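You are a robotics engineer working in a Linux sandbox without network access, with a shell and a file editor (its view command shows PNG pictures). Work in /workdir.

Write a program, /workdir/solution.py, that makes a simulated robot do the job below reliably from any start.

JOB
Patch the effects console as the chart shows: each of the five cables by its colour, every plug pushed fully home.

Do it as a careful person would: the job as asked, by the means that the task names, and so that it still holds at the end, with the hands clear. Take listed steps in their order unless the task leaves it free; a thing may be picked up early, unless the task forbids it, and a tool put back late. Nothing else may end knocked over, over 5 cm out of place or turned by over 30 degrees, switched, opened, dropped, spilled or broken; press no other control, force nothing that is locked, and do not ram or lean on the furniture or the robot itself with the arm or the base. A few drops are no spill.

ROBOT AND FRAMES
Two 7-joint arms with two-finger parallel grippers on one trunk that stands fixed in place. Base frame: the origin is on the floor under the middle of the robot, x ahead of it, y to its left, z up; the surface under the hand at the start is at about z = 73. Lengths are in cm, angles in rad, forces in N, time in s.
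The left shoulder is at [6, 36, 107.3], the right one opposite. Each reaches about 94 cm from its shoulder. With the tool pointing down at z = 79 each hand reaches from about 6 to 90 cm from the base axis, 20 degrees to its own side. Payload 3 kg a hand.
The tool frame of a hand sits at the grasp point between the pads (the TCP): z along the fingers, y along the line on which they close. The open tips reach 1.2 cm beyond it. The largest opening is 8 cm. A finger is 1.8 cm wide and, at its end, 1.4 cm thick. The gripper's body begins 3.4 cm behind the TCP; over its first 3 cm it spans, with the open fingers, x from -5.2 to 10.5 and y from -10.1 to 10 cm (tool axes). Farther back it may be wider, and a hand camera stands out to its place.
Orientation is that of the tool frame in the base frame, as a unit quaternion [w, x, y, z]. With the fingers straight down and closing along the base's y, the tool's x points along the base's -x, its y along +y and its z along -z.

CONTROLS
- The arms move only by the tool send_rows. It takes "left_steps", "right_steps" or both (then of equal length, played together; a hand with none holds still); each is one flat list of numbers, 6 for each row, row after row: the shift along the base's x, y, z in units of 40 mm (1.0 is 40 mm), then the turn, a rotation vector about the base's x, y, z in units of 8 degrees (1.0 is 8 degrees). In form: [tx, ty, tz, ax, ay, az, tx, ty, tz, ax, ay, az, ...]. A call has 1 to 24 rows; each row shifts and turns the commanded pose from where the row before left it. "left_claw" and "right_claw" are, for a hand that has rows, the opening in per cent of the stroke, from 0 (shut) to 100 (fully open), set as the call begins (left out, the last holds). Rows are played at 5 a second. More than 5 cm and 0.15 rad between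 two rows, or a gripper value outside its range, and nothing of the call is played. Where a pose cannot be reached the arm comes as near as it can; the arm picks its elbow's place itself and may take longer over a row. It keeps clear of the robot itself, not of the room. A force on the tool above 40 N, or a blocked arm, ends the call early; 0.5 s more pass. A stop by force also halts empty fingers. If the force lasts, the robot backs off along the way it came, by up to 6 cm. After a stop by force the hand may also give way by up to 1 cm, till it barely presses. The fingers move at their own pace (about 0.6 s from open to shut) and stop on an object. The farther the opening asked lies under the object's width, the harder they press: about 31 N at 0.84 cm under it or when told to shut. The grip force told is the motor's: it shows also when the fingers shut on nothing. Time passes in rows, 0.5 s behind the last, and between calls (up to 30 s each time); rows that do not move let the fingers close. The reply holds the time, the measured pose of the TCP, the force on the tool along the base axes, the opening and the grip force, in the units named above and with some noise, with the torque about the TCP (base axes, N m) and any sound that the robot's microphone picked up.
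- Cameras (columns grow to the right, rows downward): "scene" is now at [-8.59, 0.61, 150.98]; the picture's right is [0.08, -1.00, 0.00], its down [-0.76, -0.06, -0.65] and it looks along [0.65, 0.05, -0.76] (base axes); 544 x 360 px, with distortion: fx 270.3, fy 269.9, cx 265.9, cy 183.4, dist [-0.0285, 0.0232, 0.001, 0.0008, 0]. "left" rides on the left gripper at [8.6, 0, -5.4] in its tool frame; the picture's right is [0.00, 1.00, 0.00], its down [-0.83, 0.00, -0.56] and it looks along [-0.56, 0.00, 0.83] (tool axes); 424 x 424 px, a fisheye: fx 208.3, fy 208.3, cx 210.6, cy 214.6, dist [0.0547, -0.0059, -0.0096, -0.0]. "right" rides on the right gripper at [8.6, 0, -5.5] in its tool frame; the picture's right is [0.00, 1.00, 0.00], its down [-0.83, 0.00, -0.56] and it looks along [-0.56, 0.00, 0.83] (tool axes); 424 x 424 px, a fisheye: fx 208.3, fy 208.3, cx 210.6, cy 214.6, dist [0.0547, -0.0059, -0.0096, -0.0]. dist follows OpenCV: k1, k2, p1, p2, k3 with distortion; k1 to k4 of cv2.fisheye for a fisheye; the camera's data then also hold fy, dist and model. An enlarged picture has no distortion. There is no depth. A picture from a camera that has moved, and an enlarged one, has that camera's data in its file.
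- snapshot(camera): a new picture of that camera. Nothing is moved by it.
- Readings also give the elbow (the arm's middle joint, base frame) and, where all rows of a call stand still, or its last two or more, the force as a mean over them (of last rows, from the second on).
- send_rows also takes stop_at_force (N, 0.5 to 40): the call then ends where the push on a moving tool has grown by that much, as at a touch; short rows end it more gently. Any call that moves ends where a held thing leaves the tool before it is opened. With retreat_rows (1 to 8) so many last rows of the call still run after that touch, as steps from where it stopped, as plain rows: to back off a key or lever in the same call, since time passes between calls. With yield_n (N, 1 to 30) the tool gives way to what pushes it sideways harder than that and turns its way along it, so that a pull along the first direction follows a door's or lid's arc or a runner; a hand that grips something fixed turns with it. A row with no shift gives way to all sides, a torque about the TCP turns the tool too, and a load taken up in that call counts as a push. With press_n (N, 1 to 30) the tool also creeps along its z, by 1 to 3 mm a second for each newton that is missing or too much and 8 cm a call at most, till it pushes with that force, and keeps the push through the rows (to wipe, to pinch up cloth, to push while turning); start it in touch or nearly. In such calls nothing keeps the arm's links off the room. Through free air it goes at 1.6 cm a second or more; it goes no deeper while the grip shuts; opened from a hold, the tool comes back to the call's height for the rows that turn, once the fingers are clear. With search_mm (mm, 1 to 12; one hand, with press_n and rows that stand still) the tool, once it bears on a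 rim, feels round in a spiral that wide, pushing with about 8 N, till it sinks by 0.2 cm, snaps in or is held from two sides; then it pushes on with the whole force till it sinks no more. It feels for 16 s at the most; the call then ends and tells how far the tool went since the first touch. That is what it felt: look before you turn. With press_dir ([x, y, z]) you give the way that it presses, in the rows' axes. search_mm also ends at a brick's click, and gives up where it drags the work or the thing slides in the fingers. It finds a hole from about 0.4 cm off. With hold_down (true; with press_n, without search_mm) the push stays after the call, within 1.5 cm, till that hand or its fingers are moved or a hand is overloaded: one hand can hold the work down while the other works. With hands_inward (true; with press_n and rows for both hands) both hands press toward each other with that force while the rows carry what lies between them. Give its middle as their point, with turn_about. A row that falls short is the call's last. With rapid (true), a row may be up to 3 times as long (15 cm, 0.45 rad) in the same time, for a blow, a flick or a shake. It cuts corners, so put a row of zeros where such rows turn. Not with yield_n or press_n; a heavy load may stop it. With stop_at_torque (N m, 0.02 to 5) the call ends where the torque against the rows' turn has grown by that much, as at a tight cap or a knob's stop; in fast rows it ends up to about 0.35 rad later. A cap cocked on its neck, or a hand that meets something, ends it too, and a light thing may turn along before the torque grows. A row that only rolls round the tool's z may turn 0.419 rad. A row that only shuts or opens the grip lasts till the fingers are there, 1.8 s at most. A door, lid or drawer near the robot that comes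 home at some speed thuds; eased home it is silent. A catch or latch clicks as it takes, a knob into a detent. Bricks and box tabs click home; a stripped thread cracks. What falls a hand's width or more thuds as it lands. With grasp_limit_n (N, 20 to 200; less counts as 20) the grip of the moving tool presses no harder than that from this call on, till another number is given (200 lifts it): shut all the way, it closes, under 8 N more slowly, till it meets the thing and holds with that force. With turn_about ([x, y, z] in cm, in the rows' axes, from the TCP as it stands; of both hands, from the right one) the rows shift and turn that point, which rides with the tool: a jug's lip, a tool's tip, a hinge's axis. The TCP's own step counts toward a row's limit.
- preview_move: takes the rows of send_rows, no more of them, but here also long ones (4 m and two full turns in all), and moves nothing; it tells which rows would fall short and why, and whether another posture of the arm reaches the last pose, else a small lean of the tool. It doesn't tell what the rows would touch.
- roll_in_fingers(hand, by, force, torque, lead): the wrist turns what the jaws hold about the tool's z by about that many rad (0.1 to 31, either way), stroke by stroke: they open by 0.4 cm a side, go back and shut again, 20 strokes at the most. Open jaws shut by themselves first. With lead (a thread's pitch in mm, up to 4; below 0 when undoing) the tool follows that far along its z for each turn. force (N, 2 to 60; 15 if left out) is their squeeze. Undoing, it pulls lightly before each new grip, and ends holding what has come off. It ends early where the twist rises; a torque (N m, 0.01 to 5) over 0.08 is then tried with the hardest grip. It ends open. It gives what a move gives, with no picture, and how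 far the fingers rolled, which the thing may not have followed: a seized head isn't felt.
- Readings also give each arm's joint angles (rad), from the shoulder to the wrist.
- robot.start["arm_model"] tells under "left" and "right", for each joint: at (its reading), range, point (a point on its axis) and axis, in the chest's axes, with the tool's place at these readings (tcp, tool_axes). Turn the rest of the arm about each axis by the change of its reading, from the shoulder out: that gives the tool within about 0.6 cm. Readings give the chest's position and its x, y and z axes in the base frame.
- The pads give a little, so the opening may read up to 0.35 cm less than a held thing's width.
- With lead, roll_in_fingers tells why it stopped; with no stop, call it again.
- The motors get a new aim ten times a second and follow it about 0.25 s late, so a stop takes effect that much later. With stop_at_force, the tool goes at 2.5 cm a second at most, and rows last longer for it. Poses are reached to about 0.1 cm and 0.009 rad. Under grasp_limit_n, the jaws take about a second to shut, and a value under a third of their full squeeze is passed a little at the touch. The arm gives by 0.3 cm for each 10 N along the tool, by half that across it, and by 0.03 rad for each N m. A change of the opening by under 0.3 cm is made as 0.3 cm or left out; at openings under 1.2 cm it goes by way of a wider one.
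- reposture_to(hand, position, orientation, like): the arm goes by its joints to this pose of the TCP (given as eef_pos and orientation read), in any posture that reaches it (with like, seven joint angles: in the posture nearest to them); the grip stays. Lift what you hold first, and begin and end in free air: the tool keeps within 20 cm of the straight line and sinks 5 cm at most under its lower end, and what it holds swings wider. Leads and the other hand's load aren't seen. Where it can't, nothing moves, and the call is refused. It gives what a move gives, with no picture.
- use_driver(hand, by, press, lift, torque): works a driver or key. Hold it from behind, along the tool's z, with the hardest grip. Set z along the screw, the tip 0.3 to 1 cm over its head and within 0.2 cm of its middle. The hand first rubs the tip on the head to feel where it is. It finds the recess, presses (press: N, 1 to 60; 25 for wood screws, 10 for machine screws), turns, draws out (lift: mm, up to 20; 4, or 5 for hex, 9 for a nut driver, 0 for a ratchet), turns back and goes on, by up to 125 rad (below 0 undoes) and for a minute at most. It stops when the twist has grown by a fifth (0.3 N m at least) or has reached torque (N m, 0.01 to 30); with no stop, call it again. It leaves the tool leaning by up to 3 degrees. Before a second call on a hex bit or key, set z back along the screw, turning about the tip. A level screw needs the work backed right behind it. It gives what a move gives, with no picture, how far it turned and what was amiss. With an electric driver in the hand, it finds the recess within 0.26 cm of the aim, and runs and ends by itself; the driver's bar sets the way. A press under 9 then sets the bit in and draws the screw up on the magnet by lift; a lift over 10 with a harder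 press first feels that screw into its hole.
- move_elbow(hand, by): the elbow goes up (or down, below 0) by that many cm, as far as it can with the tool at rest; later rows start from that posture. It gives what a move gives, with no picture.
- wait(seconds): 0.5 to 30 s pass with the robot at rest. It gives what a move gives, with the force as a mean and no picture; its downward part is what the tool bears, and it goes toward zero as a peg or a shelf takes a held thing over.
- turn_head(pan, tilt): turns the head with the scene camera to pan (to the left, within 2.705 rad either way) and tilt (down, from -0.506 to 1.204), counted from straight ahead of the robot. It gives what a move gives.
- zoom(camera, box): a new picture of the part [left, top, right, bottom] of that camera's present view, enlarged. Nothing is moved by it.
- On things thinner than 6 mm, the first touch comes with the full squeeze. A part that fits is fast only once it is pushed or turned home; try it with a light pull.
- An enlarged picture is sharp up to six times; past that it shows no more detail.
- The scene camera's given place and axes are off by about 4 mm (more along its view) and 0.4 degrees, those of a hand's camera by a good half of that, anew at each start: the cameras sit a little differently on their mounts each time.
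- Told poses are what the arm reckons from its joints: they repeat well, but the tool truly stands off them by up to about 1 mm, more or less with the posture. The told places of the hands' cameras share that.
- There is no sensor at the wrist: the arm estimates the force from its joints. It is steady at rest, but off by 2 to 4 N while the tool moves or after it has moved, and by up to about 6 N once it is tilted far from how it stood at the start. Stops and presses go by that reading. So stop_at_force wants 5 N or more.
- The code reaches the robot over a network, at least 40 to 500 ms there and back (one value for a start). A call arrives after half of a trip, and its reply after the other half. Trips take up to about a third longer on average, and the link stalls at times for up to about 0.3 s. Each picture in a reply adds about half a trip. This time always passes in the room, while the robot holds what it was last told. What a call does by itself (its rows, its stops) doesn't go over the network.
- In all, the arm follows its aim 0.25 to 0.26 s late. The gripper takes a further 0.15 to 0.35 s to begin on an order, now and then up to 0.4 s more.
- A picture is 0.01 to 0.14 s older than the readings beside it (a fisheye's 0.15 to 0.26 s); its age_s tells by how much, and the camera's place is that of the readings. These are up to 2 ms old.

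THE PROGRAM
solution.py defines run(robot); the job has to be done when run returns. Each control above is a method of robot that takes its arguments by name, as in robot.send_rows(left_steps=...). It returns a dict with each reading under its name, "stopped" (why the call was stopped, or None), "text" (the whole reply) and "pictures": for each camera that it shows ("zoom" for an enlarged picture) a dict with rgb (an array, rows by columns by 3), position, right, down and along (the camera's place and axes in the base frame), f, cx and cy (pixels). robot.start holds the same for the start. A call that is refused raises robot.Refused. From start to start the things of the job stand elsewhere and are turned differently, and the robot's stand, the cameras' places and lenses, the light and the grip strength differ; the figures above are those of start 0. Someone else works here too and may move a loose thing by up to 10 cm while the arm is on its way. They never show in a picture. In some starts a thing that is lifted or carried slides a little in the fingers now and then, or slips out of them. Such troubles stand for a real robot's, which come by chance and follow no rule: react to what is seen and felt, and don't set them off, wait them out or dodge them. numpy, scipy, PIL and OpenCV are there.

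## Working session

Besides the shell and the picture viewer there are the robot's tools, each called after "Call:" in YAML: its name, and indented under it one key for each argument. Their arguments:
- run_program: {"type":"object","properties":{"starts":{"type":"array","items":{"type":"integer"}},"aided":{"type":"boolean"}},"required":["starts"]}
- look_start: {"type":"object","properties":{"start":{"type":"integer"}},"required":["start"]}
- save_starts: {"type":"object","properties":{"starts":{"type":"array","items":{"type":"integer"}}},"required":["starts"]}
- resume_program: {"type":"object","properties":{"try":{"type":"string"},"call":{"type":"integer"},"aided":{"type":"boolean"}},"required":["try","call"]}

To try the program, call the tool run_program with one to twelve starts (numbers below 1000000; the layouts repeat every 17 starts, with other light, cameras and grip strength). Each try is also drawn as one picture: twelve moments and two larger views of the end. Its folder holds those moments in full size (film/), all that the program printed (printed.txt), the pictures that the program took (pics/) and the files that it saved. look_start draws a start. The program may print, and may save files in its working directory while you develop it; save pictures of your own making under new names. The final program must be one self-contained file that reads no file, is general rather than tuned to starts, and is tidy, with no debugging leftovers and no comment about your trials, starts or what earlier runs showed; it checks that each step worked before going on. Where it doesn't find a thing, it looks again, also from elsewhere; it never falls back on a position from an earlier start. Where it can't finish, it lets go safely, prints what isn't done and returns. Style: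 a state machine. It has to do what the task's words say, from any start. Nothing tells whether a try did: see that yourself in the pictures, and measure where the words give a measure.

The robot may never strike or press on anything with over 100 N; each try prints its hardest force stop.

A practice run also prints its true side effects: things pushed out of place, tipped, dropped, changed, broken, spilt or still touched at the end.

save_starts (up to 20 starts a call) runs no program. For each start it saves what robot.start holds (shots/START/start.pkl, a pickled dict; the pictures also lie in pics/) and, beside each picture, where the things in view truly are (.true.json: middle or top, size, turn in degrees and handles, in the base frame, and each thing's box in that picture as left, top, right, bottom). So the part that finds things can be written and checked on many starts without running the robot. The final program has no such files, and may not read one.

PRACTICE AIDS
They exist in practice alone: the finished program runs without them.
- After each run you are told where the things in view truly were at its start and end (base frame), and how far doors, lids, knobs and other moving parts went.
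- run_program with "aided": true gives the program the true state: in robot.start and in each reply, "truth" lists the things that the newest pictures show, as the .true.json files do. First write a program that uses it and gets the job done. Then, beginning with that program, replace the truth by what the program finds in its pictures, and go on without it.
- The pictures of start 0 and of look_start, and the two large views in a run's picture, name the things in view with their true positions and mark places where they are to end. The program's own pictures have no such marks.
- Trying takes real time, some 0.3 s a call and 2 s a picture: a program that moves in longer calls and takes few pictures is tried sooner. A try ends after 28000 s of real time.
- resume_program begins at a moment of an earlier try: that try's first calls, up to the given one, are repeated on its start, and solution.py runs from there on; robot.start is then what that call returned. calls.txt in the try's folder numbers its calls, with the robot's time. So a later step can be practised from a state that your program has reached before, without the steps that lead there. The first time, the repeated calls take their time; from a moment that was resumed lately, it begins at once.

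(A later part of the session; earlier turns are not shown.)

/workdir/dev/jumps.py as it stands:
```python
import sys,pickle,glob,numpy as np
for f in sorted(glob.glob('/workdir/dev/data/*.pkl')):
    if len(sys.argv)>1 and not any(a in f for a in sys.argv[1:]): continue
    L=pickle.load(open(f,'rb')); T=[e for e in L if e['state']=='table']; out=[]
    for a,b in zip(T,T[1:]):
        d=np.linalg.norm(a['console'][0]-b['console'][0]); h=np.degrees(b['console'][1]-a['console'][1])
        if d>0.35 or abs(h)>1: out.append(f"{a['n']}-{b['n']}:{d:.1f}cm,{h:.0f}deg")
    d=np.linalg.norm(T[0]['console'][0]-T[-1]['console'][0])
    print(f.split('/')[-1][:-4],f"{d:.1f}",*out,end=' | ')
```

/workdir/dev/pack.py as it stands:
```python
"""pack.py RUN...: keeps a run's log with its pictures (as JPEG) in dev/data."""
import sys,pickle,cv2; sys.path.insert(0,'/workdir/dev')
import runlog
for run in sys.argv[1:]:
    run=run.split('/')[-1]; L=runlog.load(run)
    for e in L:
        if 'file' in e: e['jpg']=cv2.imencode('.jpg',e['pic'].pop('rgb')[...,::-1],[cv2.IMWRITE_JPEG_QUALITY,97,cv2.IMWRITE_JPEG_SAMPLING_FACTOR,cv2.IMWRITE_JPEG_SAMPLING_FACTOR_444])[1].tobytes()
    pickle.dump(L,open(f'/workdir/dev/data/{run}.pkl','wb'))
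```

Call:
run_program:
  starts: [5,107,13,115,22,30,39,64]
  aided: true

```text
start 5: the program ran to its end; ended at 1216 s after 640 calls; force stops 0; side effects: none; picture: runs/045_start5/film.png
truly, at the start (base frame, cm): red patch cable middle [56.2, 21.1, 73.3]; red patch plug middle [68.9, 20.1, 73.7], turned -108.0 degrees; red patch plug middle [67.1, 14.4, 73.7], turned -108.0 degrees; white patch cable middle [67.9, 38.5, 73.3]; white patch plug middle [80.6, 39.3, 73.7], turned -100.0 degrees; white patch plug middle [79.5, 33.4, 73.7], turned -100.0 degrees; green patch cable middle [55.8, -12.6, 73.3]; green patch plug middle [66.7, -6.0, 73.7], turned -73.0 degrees; green patch plug middle [68.5, -11.8, 73.7], turned -73.0 degrees; purple patch cable middle [54.7, 5.5, 73.3]; purple patch plug middle [67.0, 8.9, 73.7], turned -88.0 degrees; purple patch plug middle [67.1, 2.9, 73.7], turned -88.0 degrees; orange patch cable middle [63.3, -25.8, 73.3]; orange patch plug middle [76.0, -24.6, 73.7], turned -99.0 degrees; orange patch plug middle [75.1, -30.6, 73.7], turned -99.0 degrees; effects console middle [80.8, 4.1, 76.7], turned -92.0 degrees
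truly, at the end (base frame, cm): red patch cable middle [62.8, 20.9, 75.4]; red patch plug middle [75.2, 26.3, 77.0], turned -92.0 degrees; red patch plug middle [74.6, 14.4, 77.0], turned -92.0 degrees; white patch cable middle [62.6, 16.8, 75.6]; white patch plug middle [75.0, 22.3, 77.0], turned -92.0 degrees; white patch plug middle [74.5, 10.4, 77.0], turned -92.0 degrees; green patch cable middle [62.0, 1.0, 75.5]; green patch plug middle [74.4, 6.4, 77.0], turned -92.0 degrees; green patch plug middle [73.9, -5.6, 77.0], turned -92.0 degrees; purple patch cable middle [62.0, -3.2, 75.3]; purple patch plug middle [74.3, 2.3, 77.0], turned -92.0 degrees; purple patch plug middle [73.8, -9.6, 77.0], turned -92.0 degrees; orange patch cable middle [61.7, -7.1, 75.7]; orange patch plug middle [74.0, -1.6, 77.0], turned -92.0 degrees; orange patch plug middle [73.6, -13.6, 77.0], turned -92.0 degrees
All five cables are patched.
picks 15 mishaps 0 failures 0 snapped 10 t 1215.4

start 107: the program ran to its end; ended at 1128 s after 610 calls; force stops 1, the hardest at 70 N; side effects: none; picture: runs/045_start107/film.png
truly, at the start (base frame, cm): red patch cable middle [56.2, 21.1, 73.3]; red patch plug middle [68.9, 20.1, 73.7], turned -108.0 degrees; red patch plug middle [67.1, 14.4, 73.7], turned -108.0 degrees; white patch cable middle [67.9, 38.5, 73.3]; white patch plug middle [80.6, 39.3, 73.7], turned -100.0 degrees; white patch plug middle [79.5, 33.4, 73.7], turned -100.0 degrees; green patch cable middle [55.8, -12.6, 73.3]; green patch plug middle [66.7, -6.0, 73.7], turned -73.0 degrees; green patch plug middle [68.5, -11.8, 73.7], turned -73.0 degrees; purple patch cable middle [54.7, 5.5, 73.3]; purple patch plug middle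 [67.0, 8.9, 73.7], turned -88.0 degrees; purple patch plug middle [67.1, 2.9, 73.7], turned -88.0 degrees; orange patch cable middle [63.3, -25.8, 73.3]; orange patch plug middle [76.0, -24.6, 73.7], turned -99.0 degrees; orange patch plug middle [75.1, -30.6, 73.7], turned -99.0 degrees; effects console middle [80.8, 4.1, 76.7], turned -92.0 degrees
truly, at the end (base frame, cm): red patch cable middle [58.5, 17.2, 75.5]; red patch plug middle [68.7, 26.0, 77.0], turned -75.0 degrees; red patch plug middle [71.7, 14.4, 77.0], turned -75.0 degrees; white patch cable middle [67.9, 38.5, 73.3]; white patch plug middle [80.6, 39.3, 73.7], turned -100.0 degrees; white patch plug middle [79.5, 33.4, 73.7], turned -100.0 degrees; green patch cable middle [63.5, -1.9, 75.6]; green patch plug middle [73.8, 6.7, 77.0], turned -75.0 degrees; green patch plug middle [76.9, -4.9, 77.0], turned -75.0 degrees; purple patch cable middle [64.6, -6.1, 75.3]; purple patch plug middle [74.8, 2.8, 77.0], turned -75.0 degrees; purple patch plug middle [77.8, -8.8, 77.0], turned -75.0 degrees; orange patch cable middle [65.5, -9.9, 75.6]; orange patch plug middle [75.7, -1.1, 77.0], turned -75.0 degrees; orange patch plug middle [78.8, -12.6, 77.0], turned -75.0 degrees
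LAY_DOWN: stopped in row 1 (left hand): the force on the tool changed by as much as was asked; the commanded pose now lies on the row's line, as far along as the tool got
RECOVER: stopped in row 2 (left hand): the force on the tool changed by as much as was asked; the commanded pose now lies on the row's line, as far along as the tool got
RECOVER: stopped in row 1 (left hand): the force on the tool changed by as much as was asked; the commanded pose now lies on the row's line, as far along as the tool got
Not done: the white plug is not home in socket 2.
Not done: the white plug is not home in socket 5.
picks 12 mishaps 3 failures 3 snapped 8 t 1128.0

start 13: the program ran to its end; ended at 1314 s after 684 calls; force stops 1, the hardest at 59 N; side effects: none; picture: runs/045_start13/film.png
truly, at the start (base frame, cm): red patch cable middle [50.3, 20.8, 73.6]; red patch plug middle [63.1, 18.9, 73.7], turned -113.0 degrees; red patch plug middle [60.5, 13.4, 73.7], turned -110.0 degrees; white patch cable middle [51.4, 25.4, 73.3]; white patch plug middle [62.5, 31.6, 73.7], turned -75.0 degrees; white patch plug middle [64.1, 25.8, 73.7], turned -75.0 degrees; green patch cable middle [50.4, -15.2, 73.3]; green patch plug middle [60.1, -7.1, 73.7], turned -65.0 degrees; green patch plug middle [62.9, -12.4, 73.7], turned -64.0 degrees; purple patch cable middle [51.2, -3.3, 73.3]; purple patch plug middle [59.4, 6.4, 73.7], turned -54.0 degrees; purple patch plug middle [63.0, 1.6, 73.7], turned -54.0 degrees; orange patch cable middle [51.8, -18.2, 73.7]; orange patch plug middle [65.4, -19.1, 73.7], turned -104.0 degrees; orange patch plug middle [61.7, -24.8, 73.7], turned -105.0 degrees; effects console middle [76.8, 3.9, 76.7], turned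 -92.0 degrees
truly, at the end (base frame, cm): red patch cable middle [61.2, 19.8, 75.4]; red patch plug middle [73.1, 26.3, 77.0], turned -87.0 degrees; red patch plug middle [73.6, 14.3, 77.0], turned -88.0 degrees; white patch cable middle [61.3, 15.7, 75.7]; white patch plug middle [73.2, 22.3, 77.0], turned -87.0 degrees; white patch plug middle [73.7, 10.3, 77.0], turned -88.0 degrees; green patch cable middle [62.0, -0.2, 75.5]; green patch plug middle [73.8, 6.3, 77.0], turned -87.0 degrees; green patch plug middle [74.3, -5.7, 77.0], turned -88.0 degrees; purple patch cable middle [62.2, -4.2, 75.3]; purple patch plug middle [74.0, 2.3, 77.0], turned -87.0 degrees; purple patch plug middle [74.5, -9.7, 77.0], turned -88.0 degrees; orange patch cable middle [62.4, -8.1, 75.7]; orange patch plug middle [74.3, -1.7, 77.0], turned -87.0 degrees; orange patch plug middle [74.7, -13.7, 77.0], turned -88.0 degrees
ENTER: stopped in row 4 (right hand): the force on the tool passed its limit at 59 N (the readings are from after the stop); the commanded pose is now the measured one
All five cables are patched.
picks 17 mishaps 1 failures 1 snapped 10 t 1313.3

start 115: the program ran to its end; ended at 1549 s after 744 calls; force stops 1, the hardest at 58 N; side effects: none; picture: runs/045_start115/film.png
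truly, at the start (base frame, cm): red patch cable middle [50.3, 20.8, 73.6]; red patch plug middle [63.1, 18.9, 73.7], turned -113.0 degrees; red patch plug middle [60.5, 13.4, 73.7], turned -110.0 degrees; white patch cable middle [51.4, 25.4, 73.3]; white patch plug middle [62.5, 31.6, 73.7], turned -75.0 degrees; white patch plug middle [64.1, 25.8, 73.7], turned -75.0 degrees; green patch cable middle [50.4, -15.2, 73.3]; green patch plug middle [60.1, -7.1, 73.7], turned -65.0 degrees; green patch plug middle [62.9, -12.4, 73.7], turned -64.0 degrees; purple patch cable middle [51.2, -3.3, 73.3]; purple patch plug middle [59.4, 6.4, 73.7], turned -54.0 degrees; purple patch plug middle [63.0, 1.6, 73.7], turned -54.0 degrees; orange patch cable middle [51.8, -18.2, 73.7]; orange patch plug middle [65.4, -19.1, 73.7], turned -104.0 degrees; orange patch plug middle [61.7, -24.8, 73.7], turned -105.0 degrees; effects console middle [76.8, 3.9, 76.7], turned -92.0 degrees
truly, at the end (base frame, cm): red patch cable middle [61.3, 19.8, 75.5]; red patch plug middle [73.1, 26.3, 77.0], turned -87.0 degrees; red patch plug middle [73.6, 14.3, 77.0], turned -87.0 degrees; white patch cable middle [61.5, 15.6, 75.7]; white patch plug middle [73.3, 22.3, 77.0], turned -87.0 degrees; white patch plug middle [73.9, 10.3, 77.0], turned -87.0 degrees; green patch cable middle [62.3, -0.2, 75.7]; green patch plug middle [74.2, 6.3, 77.0], turned -87.0 degrees; green patch plug middle [74.7, -5.6, 77.0], turned -87.0 degrees; purple patch cable middle [62.6, -4.3, 75.5]; purple patch plug middle [74.4, 2.3, 77.0], turned -87.0 degrees; purple patch plug middle [75.0, -9.6, 77.0], turned -87.0 degrees; orange patch cable middle [62.7, -8.1, 75.7]; orange patch plug middle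 [74.6, -1.7, 77.0], turned -87.0 degrees; orange patch plug middle [75.1, -13.6, 77.0], turned -87.0 degrees
CARRY: the console is not where it was
GRASP: stopped in row 4 (right hand): the held thing left the tool; the commanded pose is now the measured one
All five cables are patched.
picks 18 mishaps 2 failures 2 snapped 10 t 1547.5

start 22: the program ran to its end; ended at 1146 s after 643 calls; force stops 0; side effects: none; picture: runs/045_start22/film.png
truly, at the start (base frame, cm): red patch cable middle [56.2, 21.1, 73.3]; red patch plug middle [68.9, 20.1, 73.7], turned -108.0 degrees; red patch plug middle [67.1, 14.4, 73.7], turned -108.0 degrees; white patch cable middle [67.9, 38.5, 73.3]; white patch plug middle [80.6, 39.3, 73.7], turned -100.0 degrees; white patch plug middle [79.5, 33.4, 73.7], turned -100.0 degrees; green patch cable middle [55.8, -12.6, 73.3]; green patch plug middle [66.7, -6.0, 73.7], turned -73.0 degrees; green patch plug middle [68.5, -11.8, 73.7], turned -73.0 degrees; purple patch cable middle [54.7, 5.5, 73.3]; purple patch plug middle [67.0, 8.9, 73.7], turned -88.0 degrees; purple patch plug middle [67.1, 2.9, 73.7], turned -88.0 degrees; orange patch cable middle [63.3, -25.8, 73.3]; orange patch plug middle [76.0, -24.6, 73.7], turned -99.0 degrees; orange patch plug middle [75.1, -30.6, 73.7], turned -99.0 degrees
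truly, at the end (base frame, cm): red patch cable middle [62.8, 20.9, 75.4]; red patch plug middle [75.2, 26.3, 77.0], turned -92.0 degrees; red patch plug middle [74.7, 14.4, 77.0], turned -93.0 degrees; white patch cable middle [62.7, 16.8, 75.6]; white patch plug middle [75.0, 22.3, 77.0], turned -92.0 degrees; white patch plug middle [74.6, 10.4, 77.0], turned -92.0 degrees; green patch cable middle [62.0, 0.9, 75.6]; green patch plug middle [74.3, 6.4, 77.0], turned -92.0 degrees; green patch plug middle [74.0, -5.6, 77.0], turned -93.0 degrees; purple patch cable middle [61.9, -3.2, 75.4]; purple patch plug middle [74.3, 2.3, 77.0], turned -92.0 degrees; purple patch plug middle [73.7, -9.6, 77.0], turned -92.0 degrees; orange patch cable middle [61.7, -7.1, 75.7]; orange patch plug middle [74.0, -1.6, 77.0], turned -92.0 degrees; orange patch plug middle [73.6, -13.6, 77.0], turned -92.0 degrees
GRASP: stopped in row 4 (right hand): the held thing left the tool; the commanded pose is now the measured one
All five cables are patched.
picks 15 mishaps 1 failures 1 snapped 10 t 1145.8

start 30: the program ran to its end; ended at 1533 s after 686 calls; force stops 1, the hardest at 62 N; side effects: none; picture: runs/045_start30/film.png
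truly, at the start (base frame, cm): red patch cable middle [50.3, 20.8, 73.6]; red patch plug middle [63.1, 18.9, 73.7], turned -113.0 degrees; red patch plug middle [60.5, 13.3, 73.7], turned -110.0 degrees; white patch cable middle [51.4, 25.4, 73.3]; white patch plug middle [62.5, 31.6, 73.7], turned -75.0 degrees; white patch plug middle [64.1, 25.8, 73.7], turned -75.0 degrees; green patch cable middle [50.4, -15.2, 73.3]; green patch plug middle [60.1, -7.2, 73.7], turned -65.0 degrees; green patch plug middle [62.9, -12.4, 73.7], turned -64.0 degrees; purple patch cable middle [51.2, -3.3, 73.3]; purple patch plug middle [59.4, 6.4, 73.7], turned -54.0 degrees; purple patch plug middle [63.0, 1.5, 73.7], turned -54.0 degrees; orange patch cable middle [51.8, -18.2, 73.7]; orange patch plug middle [65.4, -19.1, 73.7], turned -104.0 degrees; orange patch plug middle [61.7, -24.8, 73.7], turned -105.0 degrees; effects console middle [76.8, 3.8, 76.7], turned -93.0 degrees
truly, at the end (base frame, cm): red patch cable middle [61.5, 19.9, 75.4]; red patch plug middle [73.3, 26.5, 77.0], turned -87.0 degrees; red patch plug middle [73.8, 14.5, 77.0], turned -87.0 degrees; white patch cable middle [61.6, 15.8, 75.7]; white patch plug middle [73.5, 22.5, 77.0], turned -87.0 degrees; white patch plug middle [74.0, 10.5, 77.0], turned -87.0 degrees; green patch cable middle [62.4, -0.1, 75.5]; green patch plug middle [74.2, 6.5, 77.0], turned -87.0 degrees; green patch plug middle [74.8, -5.5, 77.0], turned -87.0 degrees; purple patch cable middle [62.6, -4.1, 75.3]; purple patch plug middle [74.4, 2.5, 77.0], turned -87.0 degrees; purple patch plug middle [75.0, -9.5, 77.0], turned -87.0 degrees; orange patch cable middle [62.8, -8.1, 75.7]; orange patch plug middle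 [74.6, -1.5, 77.0], turned -87.0 degrees; orange patch plug middle [75.2, -13.5, 77.0], turned -87.0 degrees
All five cables are patched.
picks 17 mishaps 0 failures 0 snapped 10 t 1530.9

start 39: the program ran to its end; ended at 1250 s after 637 calls; force stops 0; side effects: none; picture: runs/045_start39/film.png
truly, at the start (base frame, cm): red patch cable middle [56.2, 21.1, 73.3]; red patch plug middle [68.9, 20.1, 73.7], turned -108.0 degrees; red patch plug middle [67.1, 14.4, 73.7], turned -108.0 degrees; white patch cable middle [67.9, 38.5, 73.3]; white patch plug middle [80.6, 39.3, 73.7], turned -100.0 degrees; white patch plug middle [79.6, 33.4, 73.7], turned -100.0 degrees; green patch cable middle [55.8, -12.6, 73.3]; green patch plug middle [66.7, -6.1, 73.7], turned -73.0 degrees; green patch plug middle [68.5, -11.8, 73.7], turned -73.0 degrees; purple patch cable middle [54.7, 5.5, 73.3]; purple patch plug middle [67.0, 8.9, 73.7], turned -88.0 degrees; purple patch plug middle [67.1, 2.9, 73.7], turned -88.0 degrees; orange patch cable middle [63.3, -25.8, 73.3]; orange patch plug middle [76.0, -24.7, 73.7], turned -99.0 degrees; orange patch plug middle [75.1, -30.6, 73.7], turned -99.0 degrees
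truly, at the end (base frame, cm): red patch cable middle [62.8, 20.9, 75.5]; red patch plug middle [75.1, 26.3, 77.0], turned -92.0 degrees; red patch plug middle [74.7, 14.3, 77.0], turned -93.0 degrees; white patch cable middle [62.7, 16.8, 75.7]; white patch plug middle [75.1, 22.3, 77.0], turned -92.0 degrees; white patch plug middle [74.6, 10.3, 77.0], turned -92.0 degrees; green patch cable middle [62.0, 1.0, 75.5]; green patch plug middle [74.4, 6.3, 77.0], turned -92.0 degrees; green patch plug middle [73.9, -5.6, 77.0], turned -93.0 degrees; purple patch cable middle [62.0, -3.1, 75.3]; purple patch plug middle [74.3, 2.3, 77.0], turned -92.0 degrees; purple patch plug middle [73.8, -9.7, 77.0], turned -92.0 degrees; orange patch cable middle [61.6, -7.1, 75.7]; orange patch plug middle [74.1, -1.7, 77.0], turned -92.0 degrees; orange patch plug middle [73.5, -13.6, 77.0], turned -92.0 degrees
All five cables are patched.
picks 15 mishaps 0 failures 0 snapped 10 t 1248.5

start 64: the program ran to its end; ended at 1294 s after 728 calls; force stops 1, the hardest at 43 N; side effects: none; picture: runs/045_start64/film.png
truly, at the start (base frame, cm): red patch cable middle [50.3, 20.8, 73.6]; red patch plug middle [63.1, 18.9, 73.7], turned -113.0 degrees; red patch plug middle [60.5, 13.4, 73.7], turned -110.0 degrees; white patch cable middle [51.4, 25.4, 73.3]; white patch plug middle [62.5, 31.6, 73.7], turned -75.0 degrees; white patch plug middle [64.1, 25.8, 73.7], turned -75.0 degrees; green patch cable middle [50.4, -15.2, 73.3]; green patch plug middle [60.1, -7.1, 73.7], turned -65.0 degrees; green patch plug middle [62.9, -12.4, 73.7], turned -64.0 degrees; purple patch cable middle [51.2, -3.3, 73.3]; purple patch plug middle [59.4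, 6.4, 73.7], turned -54.0 degrees; purple patch plug middle [63.0, 1.6, 73.7], turned -54.0 degrees; orange patch cable middle [51.8, -18.3, 73.7]; orange patch plug middle [65.6, -18.9, 73.7], turned -104.0 degrees; orange patch plug middle [61.7, -24.8, 73.7], turned -104.0 degrees; effects console middle [76.8, 3.9, 76.7], turned -92.0 degrees
truly, at the end (base frame, cm): red patch cable middle [56.0, 18.7, 75.4]; red patch plug middle [66.6, 26.9, 77.0], turned -78.0 degrees; red patch plug middle [69.0, 15.2, 77.0], turned -79.0 degrees; white patch cable middle [56.6, 14.8, 75.6]; white patch plug middle [67.4, 23.0, 77.0], turned -78.0 degrees; white patch plug middle [69.7, 11.3, 77.0], turned -79.0 degrees; green patch cable middle [59.8, -0.9, 75.7]; green patch plug middle [70.5, 7.3, 77.0], turned -78.0 degrees; green patch plug middle [72.9, -4.4, 77.0], turned -79.0 degrees; purple patch cable middle [60.7, -4.9, 75.4]; purple patch plug middle [71.4, 3.4, 77.0], turned -78.0 degrees; purple patch plug middle [73.7, -8.3, 77.0], turned -79.0 degrees; orange patch cable middle [61.4, -8.7, 75.7]; orange patch plug middle [72.1, -0.5, 77.0], turned -78.0 degrees; orange patch plug middle [74.5, -12.2, 77.0], turned -79.0 degrees
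GRASP: stopped in row 5 (left hand): the held thing left the tool; the commanded pose is now the measured one
LAY_DOWN: stopped in row 1 (left hand): the force on the tool changed by as much as was asked; the commanded pose now lies on the row's line, as far along as the tool got
RECOVER: stopped in row 2 (left hand): the force on the tool changed by as much as was asked; the commanded pose now lies on the row's line, as far along as the tool got
RECOVER: stopped in row 2 (left hand): the force on the tool changed by as much as was asked; the commanded pose now lies on the row's line, as far along as the tool got
All five cables are patched.
picks 18 mishaps 4 failures 4 snapped 10 t 1293.6
```

```bash
cd /workdir; python dev/pack.py runs/045_* >/dev/null; python dev/jumps.py 045; echo; grep -c "brace ->" runs/045_*/notes.txt; grep "      stop " runs/045_*/notes.txt | cut -c1-170; grep -h "brace ->" runs/045_start5/notes.txt | cut -c1-220
```

```text
045_start107 0.9 208-283:0.9cm,17deg | 045_start115 4.0 282-356:4.0cm,5deg | 045_start13 3.8 269-304:3.8cm,5deg | 045_start22 0.0 | 045_start30 4.1 268-308:4.1cm,5deg | 045_start39 0.0 | 045_start5 0.0 | 045_start64 1.8 456-526:1.8cm,14deg | 
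runs/045_start107/notes.txt:9
runs/045_start115/notes.txt:11
runs/045_start13/notes.txt:11
runs/045_start22/notes.txt:10
runs/045_start30/notes.txt:11
runs/045_start39/notes.txt:10
runs/045_start5/notes.txt:10
runs/045_start64/notes.txt:11
runs/045_start107/notes.txt:      stop 254 stopped in row 2 (right hand): the force on the tool passed its limit at 70 N (the readings are from after the [18.0, -1.5, -0.
runs/045_start107/notes.txt:      stop 272 stopped in row 1 (left hand): the force on the tool changed by as much as was asked; the commanded pose now li [-9.7, 2.8, 5.0]
runs/045_start107/notes.txt:      stop 273 stopped in row 2 (left hand): the force on the tool changed by as much as was asked; the commanded pose now li [-2.2, 2.1, -1.6
runs/045_start107/notes.txt:      stop 274 stopped in row 1 (left hand): the force on the tool changed by as much as was asked; the commanded pose now li [-2.1, 0.4, -1.2
runs/045_start107/notes.txt:      stop 275 stopped in row 3 (left hand): the force on the tool changed by as much as was asked; the commanded pose now li [-0.5, 0.7, 1.0]
runs/045_start115/notes.txt:      stop 302 stopped in row 5 (right hand): the force on the tool passed its limit at 58 N (the readings are from after the [1.9, 0.0, -1.7]
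runs/045_start115/notes.txt:      stop 474 stopped in row 4 (right hand): the held thing left the tool; the commanded pose is now the measured one [-0.1, 1.1, 0.8] [0.4, 
runs/045_start13/notes.txt:      stop 292 stopped in row 4 (right hand): the force on the tool passed its limit at 59 N (the readings are from after the [1.5, -1.9, -2.1]
runs/045_start22/notes.txt:      stop 106 stopped in row 4 (right hand): the held thing left the tool; the commanded pose is now the measured one [0.7, -0.3, 0.5] [-0.5, 
runs/045_start30/notes.txt:      stop 293 stopped in row 3 (right hand): the force on the tool passed its limit at 62 N (the readings are from after the [0.2, 1.9, -1.4] 
runs/045_start64/notes.txt:      stop 449 stopped in row 5 (left hand): the held thing left the tool; the commanded pose is now the measured one [1.1, -0.6, 0.8] [1.6, 0.
runs/045_start64/notes.txt:      stop 497 stopped in row 1 (left hand): the force on the tool passed its limit at 43 N (the readings are from after the  [-6.0, -11.5, -14
runs/045_start64/notes.txt:      stop 515 stopped in row 1 (left hand): the force on the tool changed by as much as was asked; the commanded pose now li [-4.6, 0.5, 3.3] 
runs/045_start64/notes.txt:      stop 516 stopped in row 2 (left hand): the force on the tool changed by as much as was asked; the commanded pose now li [-0.5, -1.9, 1.2]
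runs/045_start64/notes.txt:      stop 517 stopped in row 2 (left hand): the force on the tool changed by as much as was asked; the commanded pose now li [0.9, -1.7, -0.6]
runs/045_start64/notes.txt:      stop 518 stopped in row 3 (left hand): the force on the tool changed by as much as was asked; the commanded pose now li [0.6, 0.1, 2.4] [
59-68 t150 brace -> LINE_UP helper [-8.22, -2.4] [-4.0, 4.5, 27.3] <82.02|-1,-1> <81.76|1,-0> <81.69|0,2> <81.69|-1,6> <81.69|-8,23> <81.69|-4,27>
112-121 t244 brace -> LINE_UP helper [-20.18, -2.35] [-9.1, 1.4, 28.1] <82.00|-1,-1> <81.79|-0,-0> <81.69|-1,1> <81.69|-1,4> <81.70|-8,25> <81.70|-9,28>
167-177 t344 brace -> LINE_UP helper [1.99, -2.4] [-6.2, -6.5, 26.7] <81.97|-0,-1> <81.73|-0,-0> <81.65|0,-0> <81.60|-1,2> <81.60|-1,4> <81.60|-7,23> <81.60|-6,27>
224-233 t442 brace -> LINE_UP helper [12.16, -2.42] [-8.5, -6.8, 26.9] <81.99|-0,-2> <81.79|-1,-2> <81.61|0,-1> <81.61|-1,2> <81.61|-6,20> <81.61|-9,27>
282-290 t549 brace -> LINE_UP helper [-23.67, -2.25] [-9.6, 1.6, 29.9] <81.94|0,1> <81.88|-1,3> <81.88|-2,6> <81.88|-11,26> <81.88|-10,29>
347-356 t676 brace -> LINE_UP helper [-12.24, -2.22] [-7.4, 2.9, 27.2] <81.93|0,-1> <81.82|0,-1> <81.69|0,1> <81.69|-1,4> <81.69|-9,25> <81.69|-8,27>
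415-425 t817 brace -> LINE_UP helper [-16.14, -2.36] [-9.1, 3.8, 28.6] <81.94|-0,-0> <81.82|-1,-0> <81.68|0,1> <81.68|-0,3> <81.68|1,6> <81.68|-8,25> <81.68|-9,29>
470-480 t912 brace -> LINE_UP helper [-4.15, -2.32] [-8.6, 4.7, 30.4] <82.05|-0,1> <81.85|0,-0> <81.69|-0,2> <81.69|-1,4> <81.69|-2,8> <81.68|-6,24> <81.68|-9,30>
540-550 t1056 brace -> LINE_UP helper [16.14, -2.44] [-7.7, -6.4, 29.0] <82.03|-1,1> <81.87|-0,1> <81.65|0,1> <81.61|0,4> <81.61|-1,7> <81.61|-7,26> <81.61|-8,29>
595-605 t1158 brace -> LINE_UP helper [4.02, -2.45] [-5.5, -5.9, 28.1] <81.98|1,1> <81.79|1,-0> <81.61|1,0> <81.61|-0,3> <81.61|-1,5> <81.60|-6,24> <81.60|-5,28>
```

```bash
cd /workdir; f(){ awk -v a=$2 -v b=$3 '{split($1,x,"-"); if($1 ~ /^[0-9]+-/){n=x[2]}; if(n>=a && n<=b) print}' runs/$1/notes.txt | cut -c1-${4:-520}; }; f 045_start107 222 290; echo; tail -8 runs/045_start107/notes.txt | cut -c1-300; echo; f 045_start64 468 526
```

```text
219-228 t432 brace -> LINE_UP helper [11.91, -2.26] [-2.8, -4.9, 27.8] <81.97|3,0> <81.76|3,-1> <81.64|2,1> <81.64|1,5> <81.64|-4,24> <81.64|-3,28>
      held 230 red [-0.11, -0.01, 0.1] pitch 0.4 yaw 0.0 | hex [-0.07, 0.12, 0.49]
229-230 t435 line_up -> ENTER 
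231-237 t445 enter -> PUSH  [-2.76,0.01,0.12|1,0,-1] [-2.51,-0.09,0.05|0,1,-2] [-2.24,0.00,0.02|1,1,-1] [-2.03,-0.00,0.02|2,0,-3] [-1.69,0.03,0.03|1,0,-1]
      stop 254 stopped in row 2 (right hand): the force on the tool passed its limit at 70 N (the readings are from after the [18.0, -1.5, -0.2] [2.2, -0.6, -3.3]
238-256 t474 push -> BACK_OFF helper [11.79, -3.53] [2.7, 0.0, 0.3] [-1.57,0.02,0.01|4,-1,1] [-1.47,0.04,-0.08|8,-1,2] [-1.42,0.03,-0.08|9,-0,0] [-1.27,0.02,-0.09|8,-1,-0] [-1.19,-0.00,-0.11|10,1,0] [-1.19,0.01,-0.11|16,-2,3] [-0.81,-0.01,-0.05|5,1,-3]* [-0.81,-0.02,-0.06|10,-1,0] [-0.76,-0.01,-0.05|15,-1,2] [-0.67,-0.02,-0.03|14,2,1]* [-0.64,-0.01,-0.02|16,1,0] [-0.54,0.01,-0.04|17,-0,1]* [-0.47,-0.01,-0.02|17,-1,0]* [-0.28,-0.00,-0.03|13,0,-1]* [-0.28,-0.00,-0.03|17,-1,1] [-0.11,-0.01,-0.02|16,0,1]* [0.77,-0.03,0
257-269 t491 back_off -> LAY_DOWN  [0.76,-0.03,0.25|-14,-0,-2] [0.75,-0.03,0.25|-24,1,-3] [0.43,0.06,0.26|-26,2,-3] [-0.17,0.31,0.28|-14,4,1] [-0.18,0.31,0.28|-27,3,-3] [-0.82,0.55,0.27|-17,4,2] [-0.83,0.54,0.27|-28,5,-2] [-1.53,0.78,0.28|-16,3,2] [-1.53,0.78,0.28|-26,4,-1] [-1.84,0.83,0.30|-29,2,-2] [-2.54,1.14,0.29|-17,4,4] [-2.55,1.13,0.29|-29,14,1] [-3.14,0.70,0.27|-20,15,3]
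      stop 272 stopped in row 1 (left hand): the force on the tool changed by as much as was asked; the commanded pose now li [-9.7, 2.8, 5.0] [2.0, 1.4, -0.7]
270-272 t498 lay_down -> EXC 
      stop 273 stopped in row 2 (left hand): the force on the tool changed by as much as was asked; the commanded pose now li [-2.2, 2.1, -1.6] [1.4, -1.7, -2.2]
273-273 t500 recover -> EXC 
      stop 274 stopped in row 1 (left hand): the force on the tool changed by as much as was asked; the commanded pose now li [-2.1, 0.4, -1.2] [2.7, 0.6, -0.8]
274-274 t501 recover -> EXC 
      stop 275 stopped in row 3 (left hand): the force on the tool changed by as much as was asked; the commanded pose now li [-0.5, 0.7, 1.0] [1.7, 1.2, -0.2]
275-275 t502 recover -> RELEASE 
276-278 t513 release -> SURVEY 
279-283 t518 survey -> SEARCH con [76.0, 5.05] 14.8 seats 0:-0.05 3:0.37 6:0.01 9:0.10 | o(29,8,-23,0.75) o(34,11,-24,0.75) g(18,18,-18,0.81) g(27,20,-26,0.78)

569-575 t1065 enter -> PUSH  [-2.72,0.01,0.07|2,0,1] [-2.48,-0.03,0.07|3,1,-0] [-2.22,0.03,0.03|2,-1,-1] [-2.03,0.04,-0.01|3,-0,-1] [-1.78,0.03,0.01|3,1,-2]
      heard 587 snap
576-588 t1083 push -> RELEASE helper [-3.95, -2.42] [-6.3, 5.4, 32.4] [-1.50,0.02,-0.01|4,1,1] [-1.37,-0.01,-0.01|5,1,1] [-1.13,0.00,0.00|6,-1,0] [-0.92,-0.01,0.01|7,1,1] [-0.84,-0.00,0.01|9,-1,1] [-0.81,-0.00,0.01|12,1,1] [-0.76,-0.00,0.00|14,-0,1] [-0.66,0.02,-0.01|16,-0,1] [-0.37,0.03,-0.03|11,4,
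589-593 t1100 release -> SURVEY 
594-598 t1106 survey -> SEARCH con [75.98, 5.06] 14.8 seats 0:-0.08 3:-0.02 5:-0.05 6:0.01 7:0.07 8:-0.05 9:0.10 10:0.10 | 
599-610 t1128 search -> CHOOSE con [75.98, 5.06] 14.8 seats 0:-0.08 3:-0.02 5:-0.05 6:0.01 7:0.07 8:-0.05 9:0.10 10:0.10 | 
611-610 t1128 choose -> GIVE_UP 
611-610 t1128 give_up -> DONE 

467-476 t874 brace -> LINE_UP helper [16.11, -2.0] [-10.4, -3.7, 27.6] <81.96|-1,-2> <81.81|-1,-2> <81.62|-2,-1> <81.62|-2,2> <81.62|-8,23> <81.62|-11,28>
      held 478 white [-0.33, -0.22, 0.02] pitch 0.0 yaw -0.5 | hex [-0.06, -0.0, 0.45]
477-478 t877 line_up -> ENTER 
479-485 t886 enter -> PUSH  [-2.75,0.07,0.03|-1,0,-0] [-2.50,-0.00,0.09|-1,1,-0] [-2.30,-0.00,0.02|-1,1,-1] [-1.99,-0.01,0.07|-0,1,-2] [-1.79,-0.01,0.04|2,-0,-0]
      stop 497 stopped in row 1 (left hand): the force on the tool passed its limit at 43 N (the readings are from after the  [-6.0, -11.5, -14.4] [-0.5, -1.5, -5.3]
486-500 t906 push -> BACK_OFF helper [15.1, -2.17] [-1.0, -1.3, -5.3] [-1.60,-0.01,0.01|4,-1,0] [-1.41,-0.01,0.03|6,1,0] [-1.20,0.02,0.01|6,-0,0] [-1.10,0.01,0.02|12,-1,1] [-1.07,0.02,0.02|13,-1,1] [-1.02,0.02,0.02|16,1,2] [-0.84,0.02,0.02|14,1,-0]* [-0.80,0.03,0.02|16,-0,1] [-0.57,0.05,0.05|15,1,2]* [-0.38,0.03,0.04|12,-0,-2]* [-0.38,0.03,0.04|16,-1,-0] [0.15,-1.33,-0.11|6,12,-15]* [0.18,-1.36,-0.18|9,5,-7] [0.18,-1.36,-0.18|1,5,-6] [0.18,-1.36,-0.18|3,1,-2]
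501-512 t920 back_off -> LAY_DOWN  [0.17,-1.36,-0.18|-8,2,-5] [0.15,-1.36,-0.19|-15,2,-3] [0.14,-1.36,-0.19|-25,2,-3] [-0.05,-1.34,-0.21|-28,1,-2] [-0.94,-1.05,-0.22|-14,3,2] [-0.94,-1.05,-0.22|-23,3,-2] [-1.07,-1.02,-0.23|-29,3,-2] [-1.46,-1.00,-0.26|-27,2,-0] [-1.75,-0.98,-0.29|-27,3,-0] [-2.06,-0.93,-0.31|-29,1,-1] [-2.51,-0.84,-0.32|-25,-0,-0] [-3.50,-0.40,-0.34|-10,1,3]
      stop 515 stopped in row 1 (left hand): the force on the tool changed by as much as was asked; the commanded pose now li [-4.6, 0.5, 3.3] [-0.8, 0.8, -0.9]
513-515 t926 lay_down -> EXC 
      stop 516 stopped in row 2 (left hand): the force on the tool changed by as much as was asked; the commanded pose now li [-0.5, -1.9, 1.2] [-0.6, 1.2, -1.1]
516-516 t928 recover -> EXC 
      stop 517 stopped in row 2 (left hand): the force on the tool changed by as much as was asked; the commanded pose now li [0.9, -1.7, -0.6] [-0.9, 0.4, -1.1]
517-517 t929 recover -> EXC 
      stop 518 stopped in row 3 (left hand): the force on the tool changed by as much as was asked; the commanded pose now li [0.6, 0.1, 2.4] [-0.6, 0.1, -1.4]
518-518 t930 recover -> RELEASE 
519-521 t941 release -> SURVEY 
522-526 t946 survey -> CHOOSE con [72.74, 5.46] 11.3 seats 0:0.04 3:-0.02 4:0.49 5:0.07 6:0.04 8:0.07 9:0.07 | o(33,21,-15,0.83) o(40,23,-22,0.83) w(-28,8,56,0.87)
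527-526 t946 choose -> GET_BEHIND 
```

```bash
cd /workdir; f(){ awk -v a=$2 -v b=$3 '{split($1,x,"-"); if($1 ~ /^[0-9]+-/){n=x[2]}; if(n>=a && n<=b) print}' runs/$1/notes.txt | cut -c1-${4:-520}; }; f 045_start13 278 304 260; echo; f 045_start115 291 356 260; echo; f 045_start30 277 308 260
```

```text
277-279 t562 carry -> BRACE target [-0.02, 0.03, 0.02, 0.15] (np.int64(9), 9)
280-289 t580 brace -> LINE_UP helper [11.93, -2.31] [-6.4, -7.3, 29.7] <81.96|-1,1> <81.76|-0,2> <81.65|0,4> <81.65|-0,6> <81.65|-8,27> <81.65|-7,30>
      held 291 red [-0.23, -0.0, 0.07] pitch 0.4 yaw 0.0 | hex [-0.03, 0.1, 0.44]
290-291 t584 line_up -> ENTER 
      stop 292 stopped in row 4 (right hand): the force on the tool passed its limit at 59 N (the readings are from after the [1.5, -1.9, -2.1] [-0.7, -1.5, 0.0]
292-292 t586 enter -> EXC 
293-292 t586 recover -> LAY_DOWN 
293-296 t599 lay_down -> RELEASE 
297-299 t611 release -> SURVEY 
300-304 t617 survey -> CHOOSE con [75.25, 4.32] 2.2 seats 0:0.13 6:0.07 9:0.10 | r(-11,10,-34,0.86) o(34,19,-7,0.82) o(41,19,-13,0.84) g(21,18,-7,0.84) g(28,18,-13,0.84) w(-38,12,1,0.87) w(-31,13,-4,0.86)
305-304 t617 choose -> HOVER red u-11 -> 3 left at [-10.82, 10.43] head -34 tilt 10 open 2.9 behind 1.3

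290-292 t639 carry -> BRACE target [0.05, 0.18, 0.44, -0.2] (np.int64(8), 8)
      stop 302 stopped in row 5 (right hand): the force on the tool passed its limit at 58 N (the readings are from after the [1.9, 0.0, -1.7] [0.9, 1.5, -1.0]
293-336 t719 brace -> LINE_UP helper [11.96, 1.35] [1.1, -0.5, 1.0] <81.96|1,2> <81.77|1,2> <81.61|2,1> <81.60|0,4> <81.60|-1,8> <82.24|-0,27> <81.96|-0,1> <81.75|-0,1> <81.63|0,0> <81.44|0,2> <81.25|1,3> <81.10|-0,2> <82.07|-0,1> <81.90|0,1> <81.68|-0,1> <81.
      held 338 red [-0.25, -0.06, 0.41] pitch 1.0 yaw 0.0 | hex [0.46, 0.48, 0.06]
337-338 t721 line_up -> CARRY 
339-346 t739 carry -> EXC 
347-346 t739 recover -> LAY_DOWN 
347-348 t748 lay_down -> RELEASE 
349-351 t760 release -> SURVEY 
352-356 t765 survey -> CHOOSE con [75.54, 4.37] 3.2 seats 0:0.07 6:0.01 9:0.04 | r(-11,10,-36,0.87) o(34,19,-8,0.85) o(41,20,-14,0.85) g(21,18,-8,0.85) g(28,19,-14,0.84) w(-38,12,2,0.87) w(-31,13,-4,0.85)
357-356 t765 choose -> HOVER red u-11 -> 3 left at [-11.34, 10.01] head -36 tilt 10 open 2.9 behind 1.3

276-278 t644 carry -> BRACE target [-0.09, -0.17, 0.02, 0.17] (np.int64(8), 8)
279-288 t666 brace -> LINE_UP helper [11.92, -2.49] [-6.5, -6.0, 28.3] <82.02|-0,1> <81.80|-1,1> <81.70|-1,2> <81.70|-1,5> <81.70|-9,27> <81.70|-7,28>
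      held 290 red [-0.36, -0.03, 0.07] pitch 0.0 yaw 0.0 | hex [-0.01, 0.14, 0.5]
289-290 t670 line_up -> ENTER 
      stop 293 stopped in row 3 (right hand): the force on the tool passed its limit at 62 N (the readings are from after the [0.2, 1.9, -1.4] [-0.2, 0.0, -1.8]
291-294 t678 enter -> BACK_OFF  [-2.73,-0.07,-0.04|-0,-0,0] [-2.63,0.03,0.08|-1,1,1]
295-296 t682 back_off -> LAY_DOWN  [-2.97,0.05,0.05|-0,-0,1] [-3.32,-0.01,0.03|-2,-1,2]
297-300 t695 lay_down -> RELEASE 
301-303 t709 release -> SURVEY 
304-308 t714 survey -> CHOOSE con [76.07, 4.49] 2.6 seats 0:0.10 6:0.10 9:0.07 | r(-11,10,-34,0.87) o(34,19,-6,0.83) o(41,19,-13,0.83) g(21,18,-7,0.83) g(28,18,-12,0.85) w(-38,12,2,0.87) w(-31,13,-3,0.85)
309-308 t714 choose -> HOVER red u-11 -> 3 left at [-10.78, 10.35] head -34 tilt 10 open 2.9 behind 1.3
```

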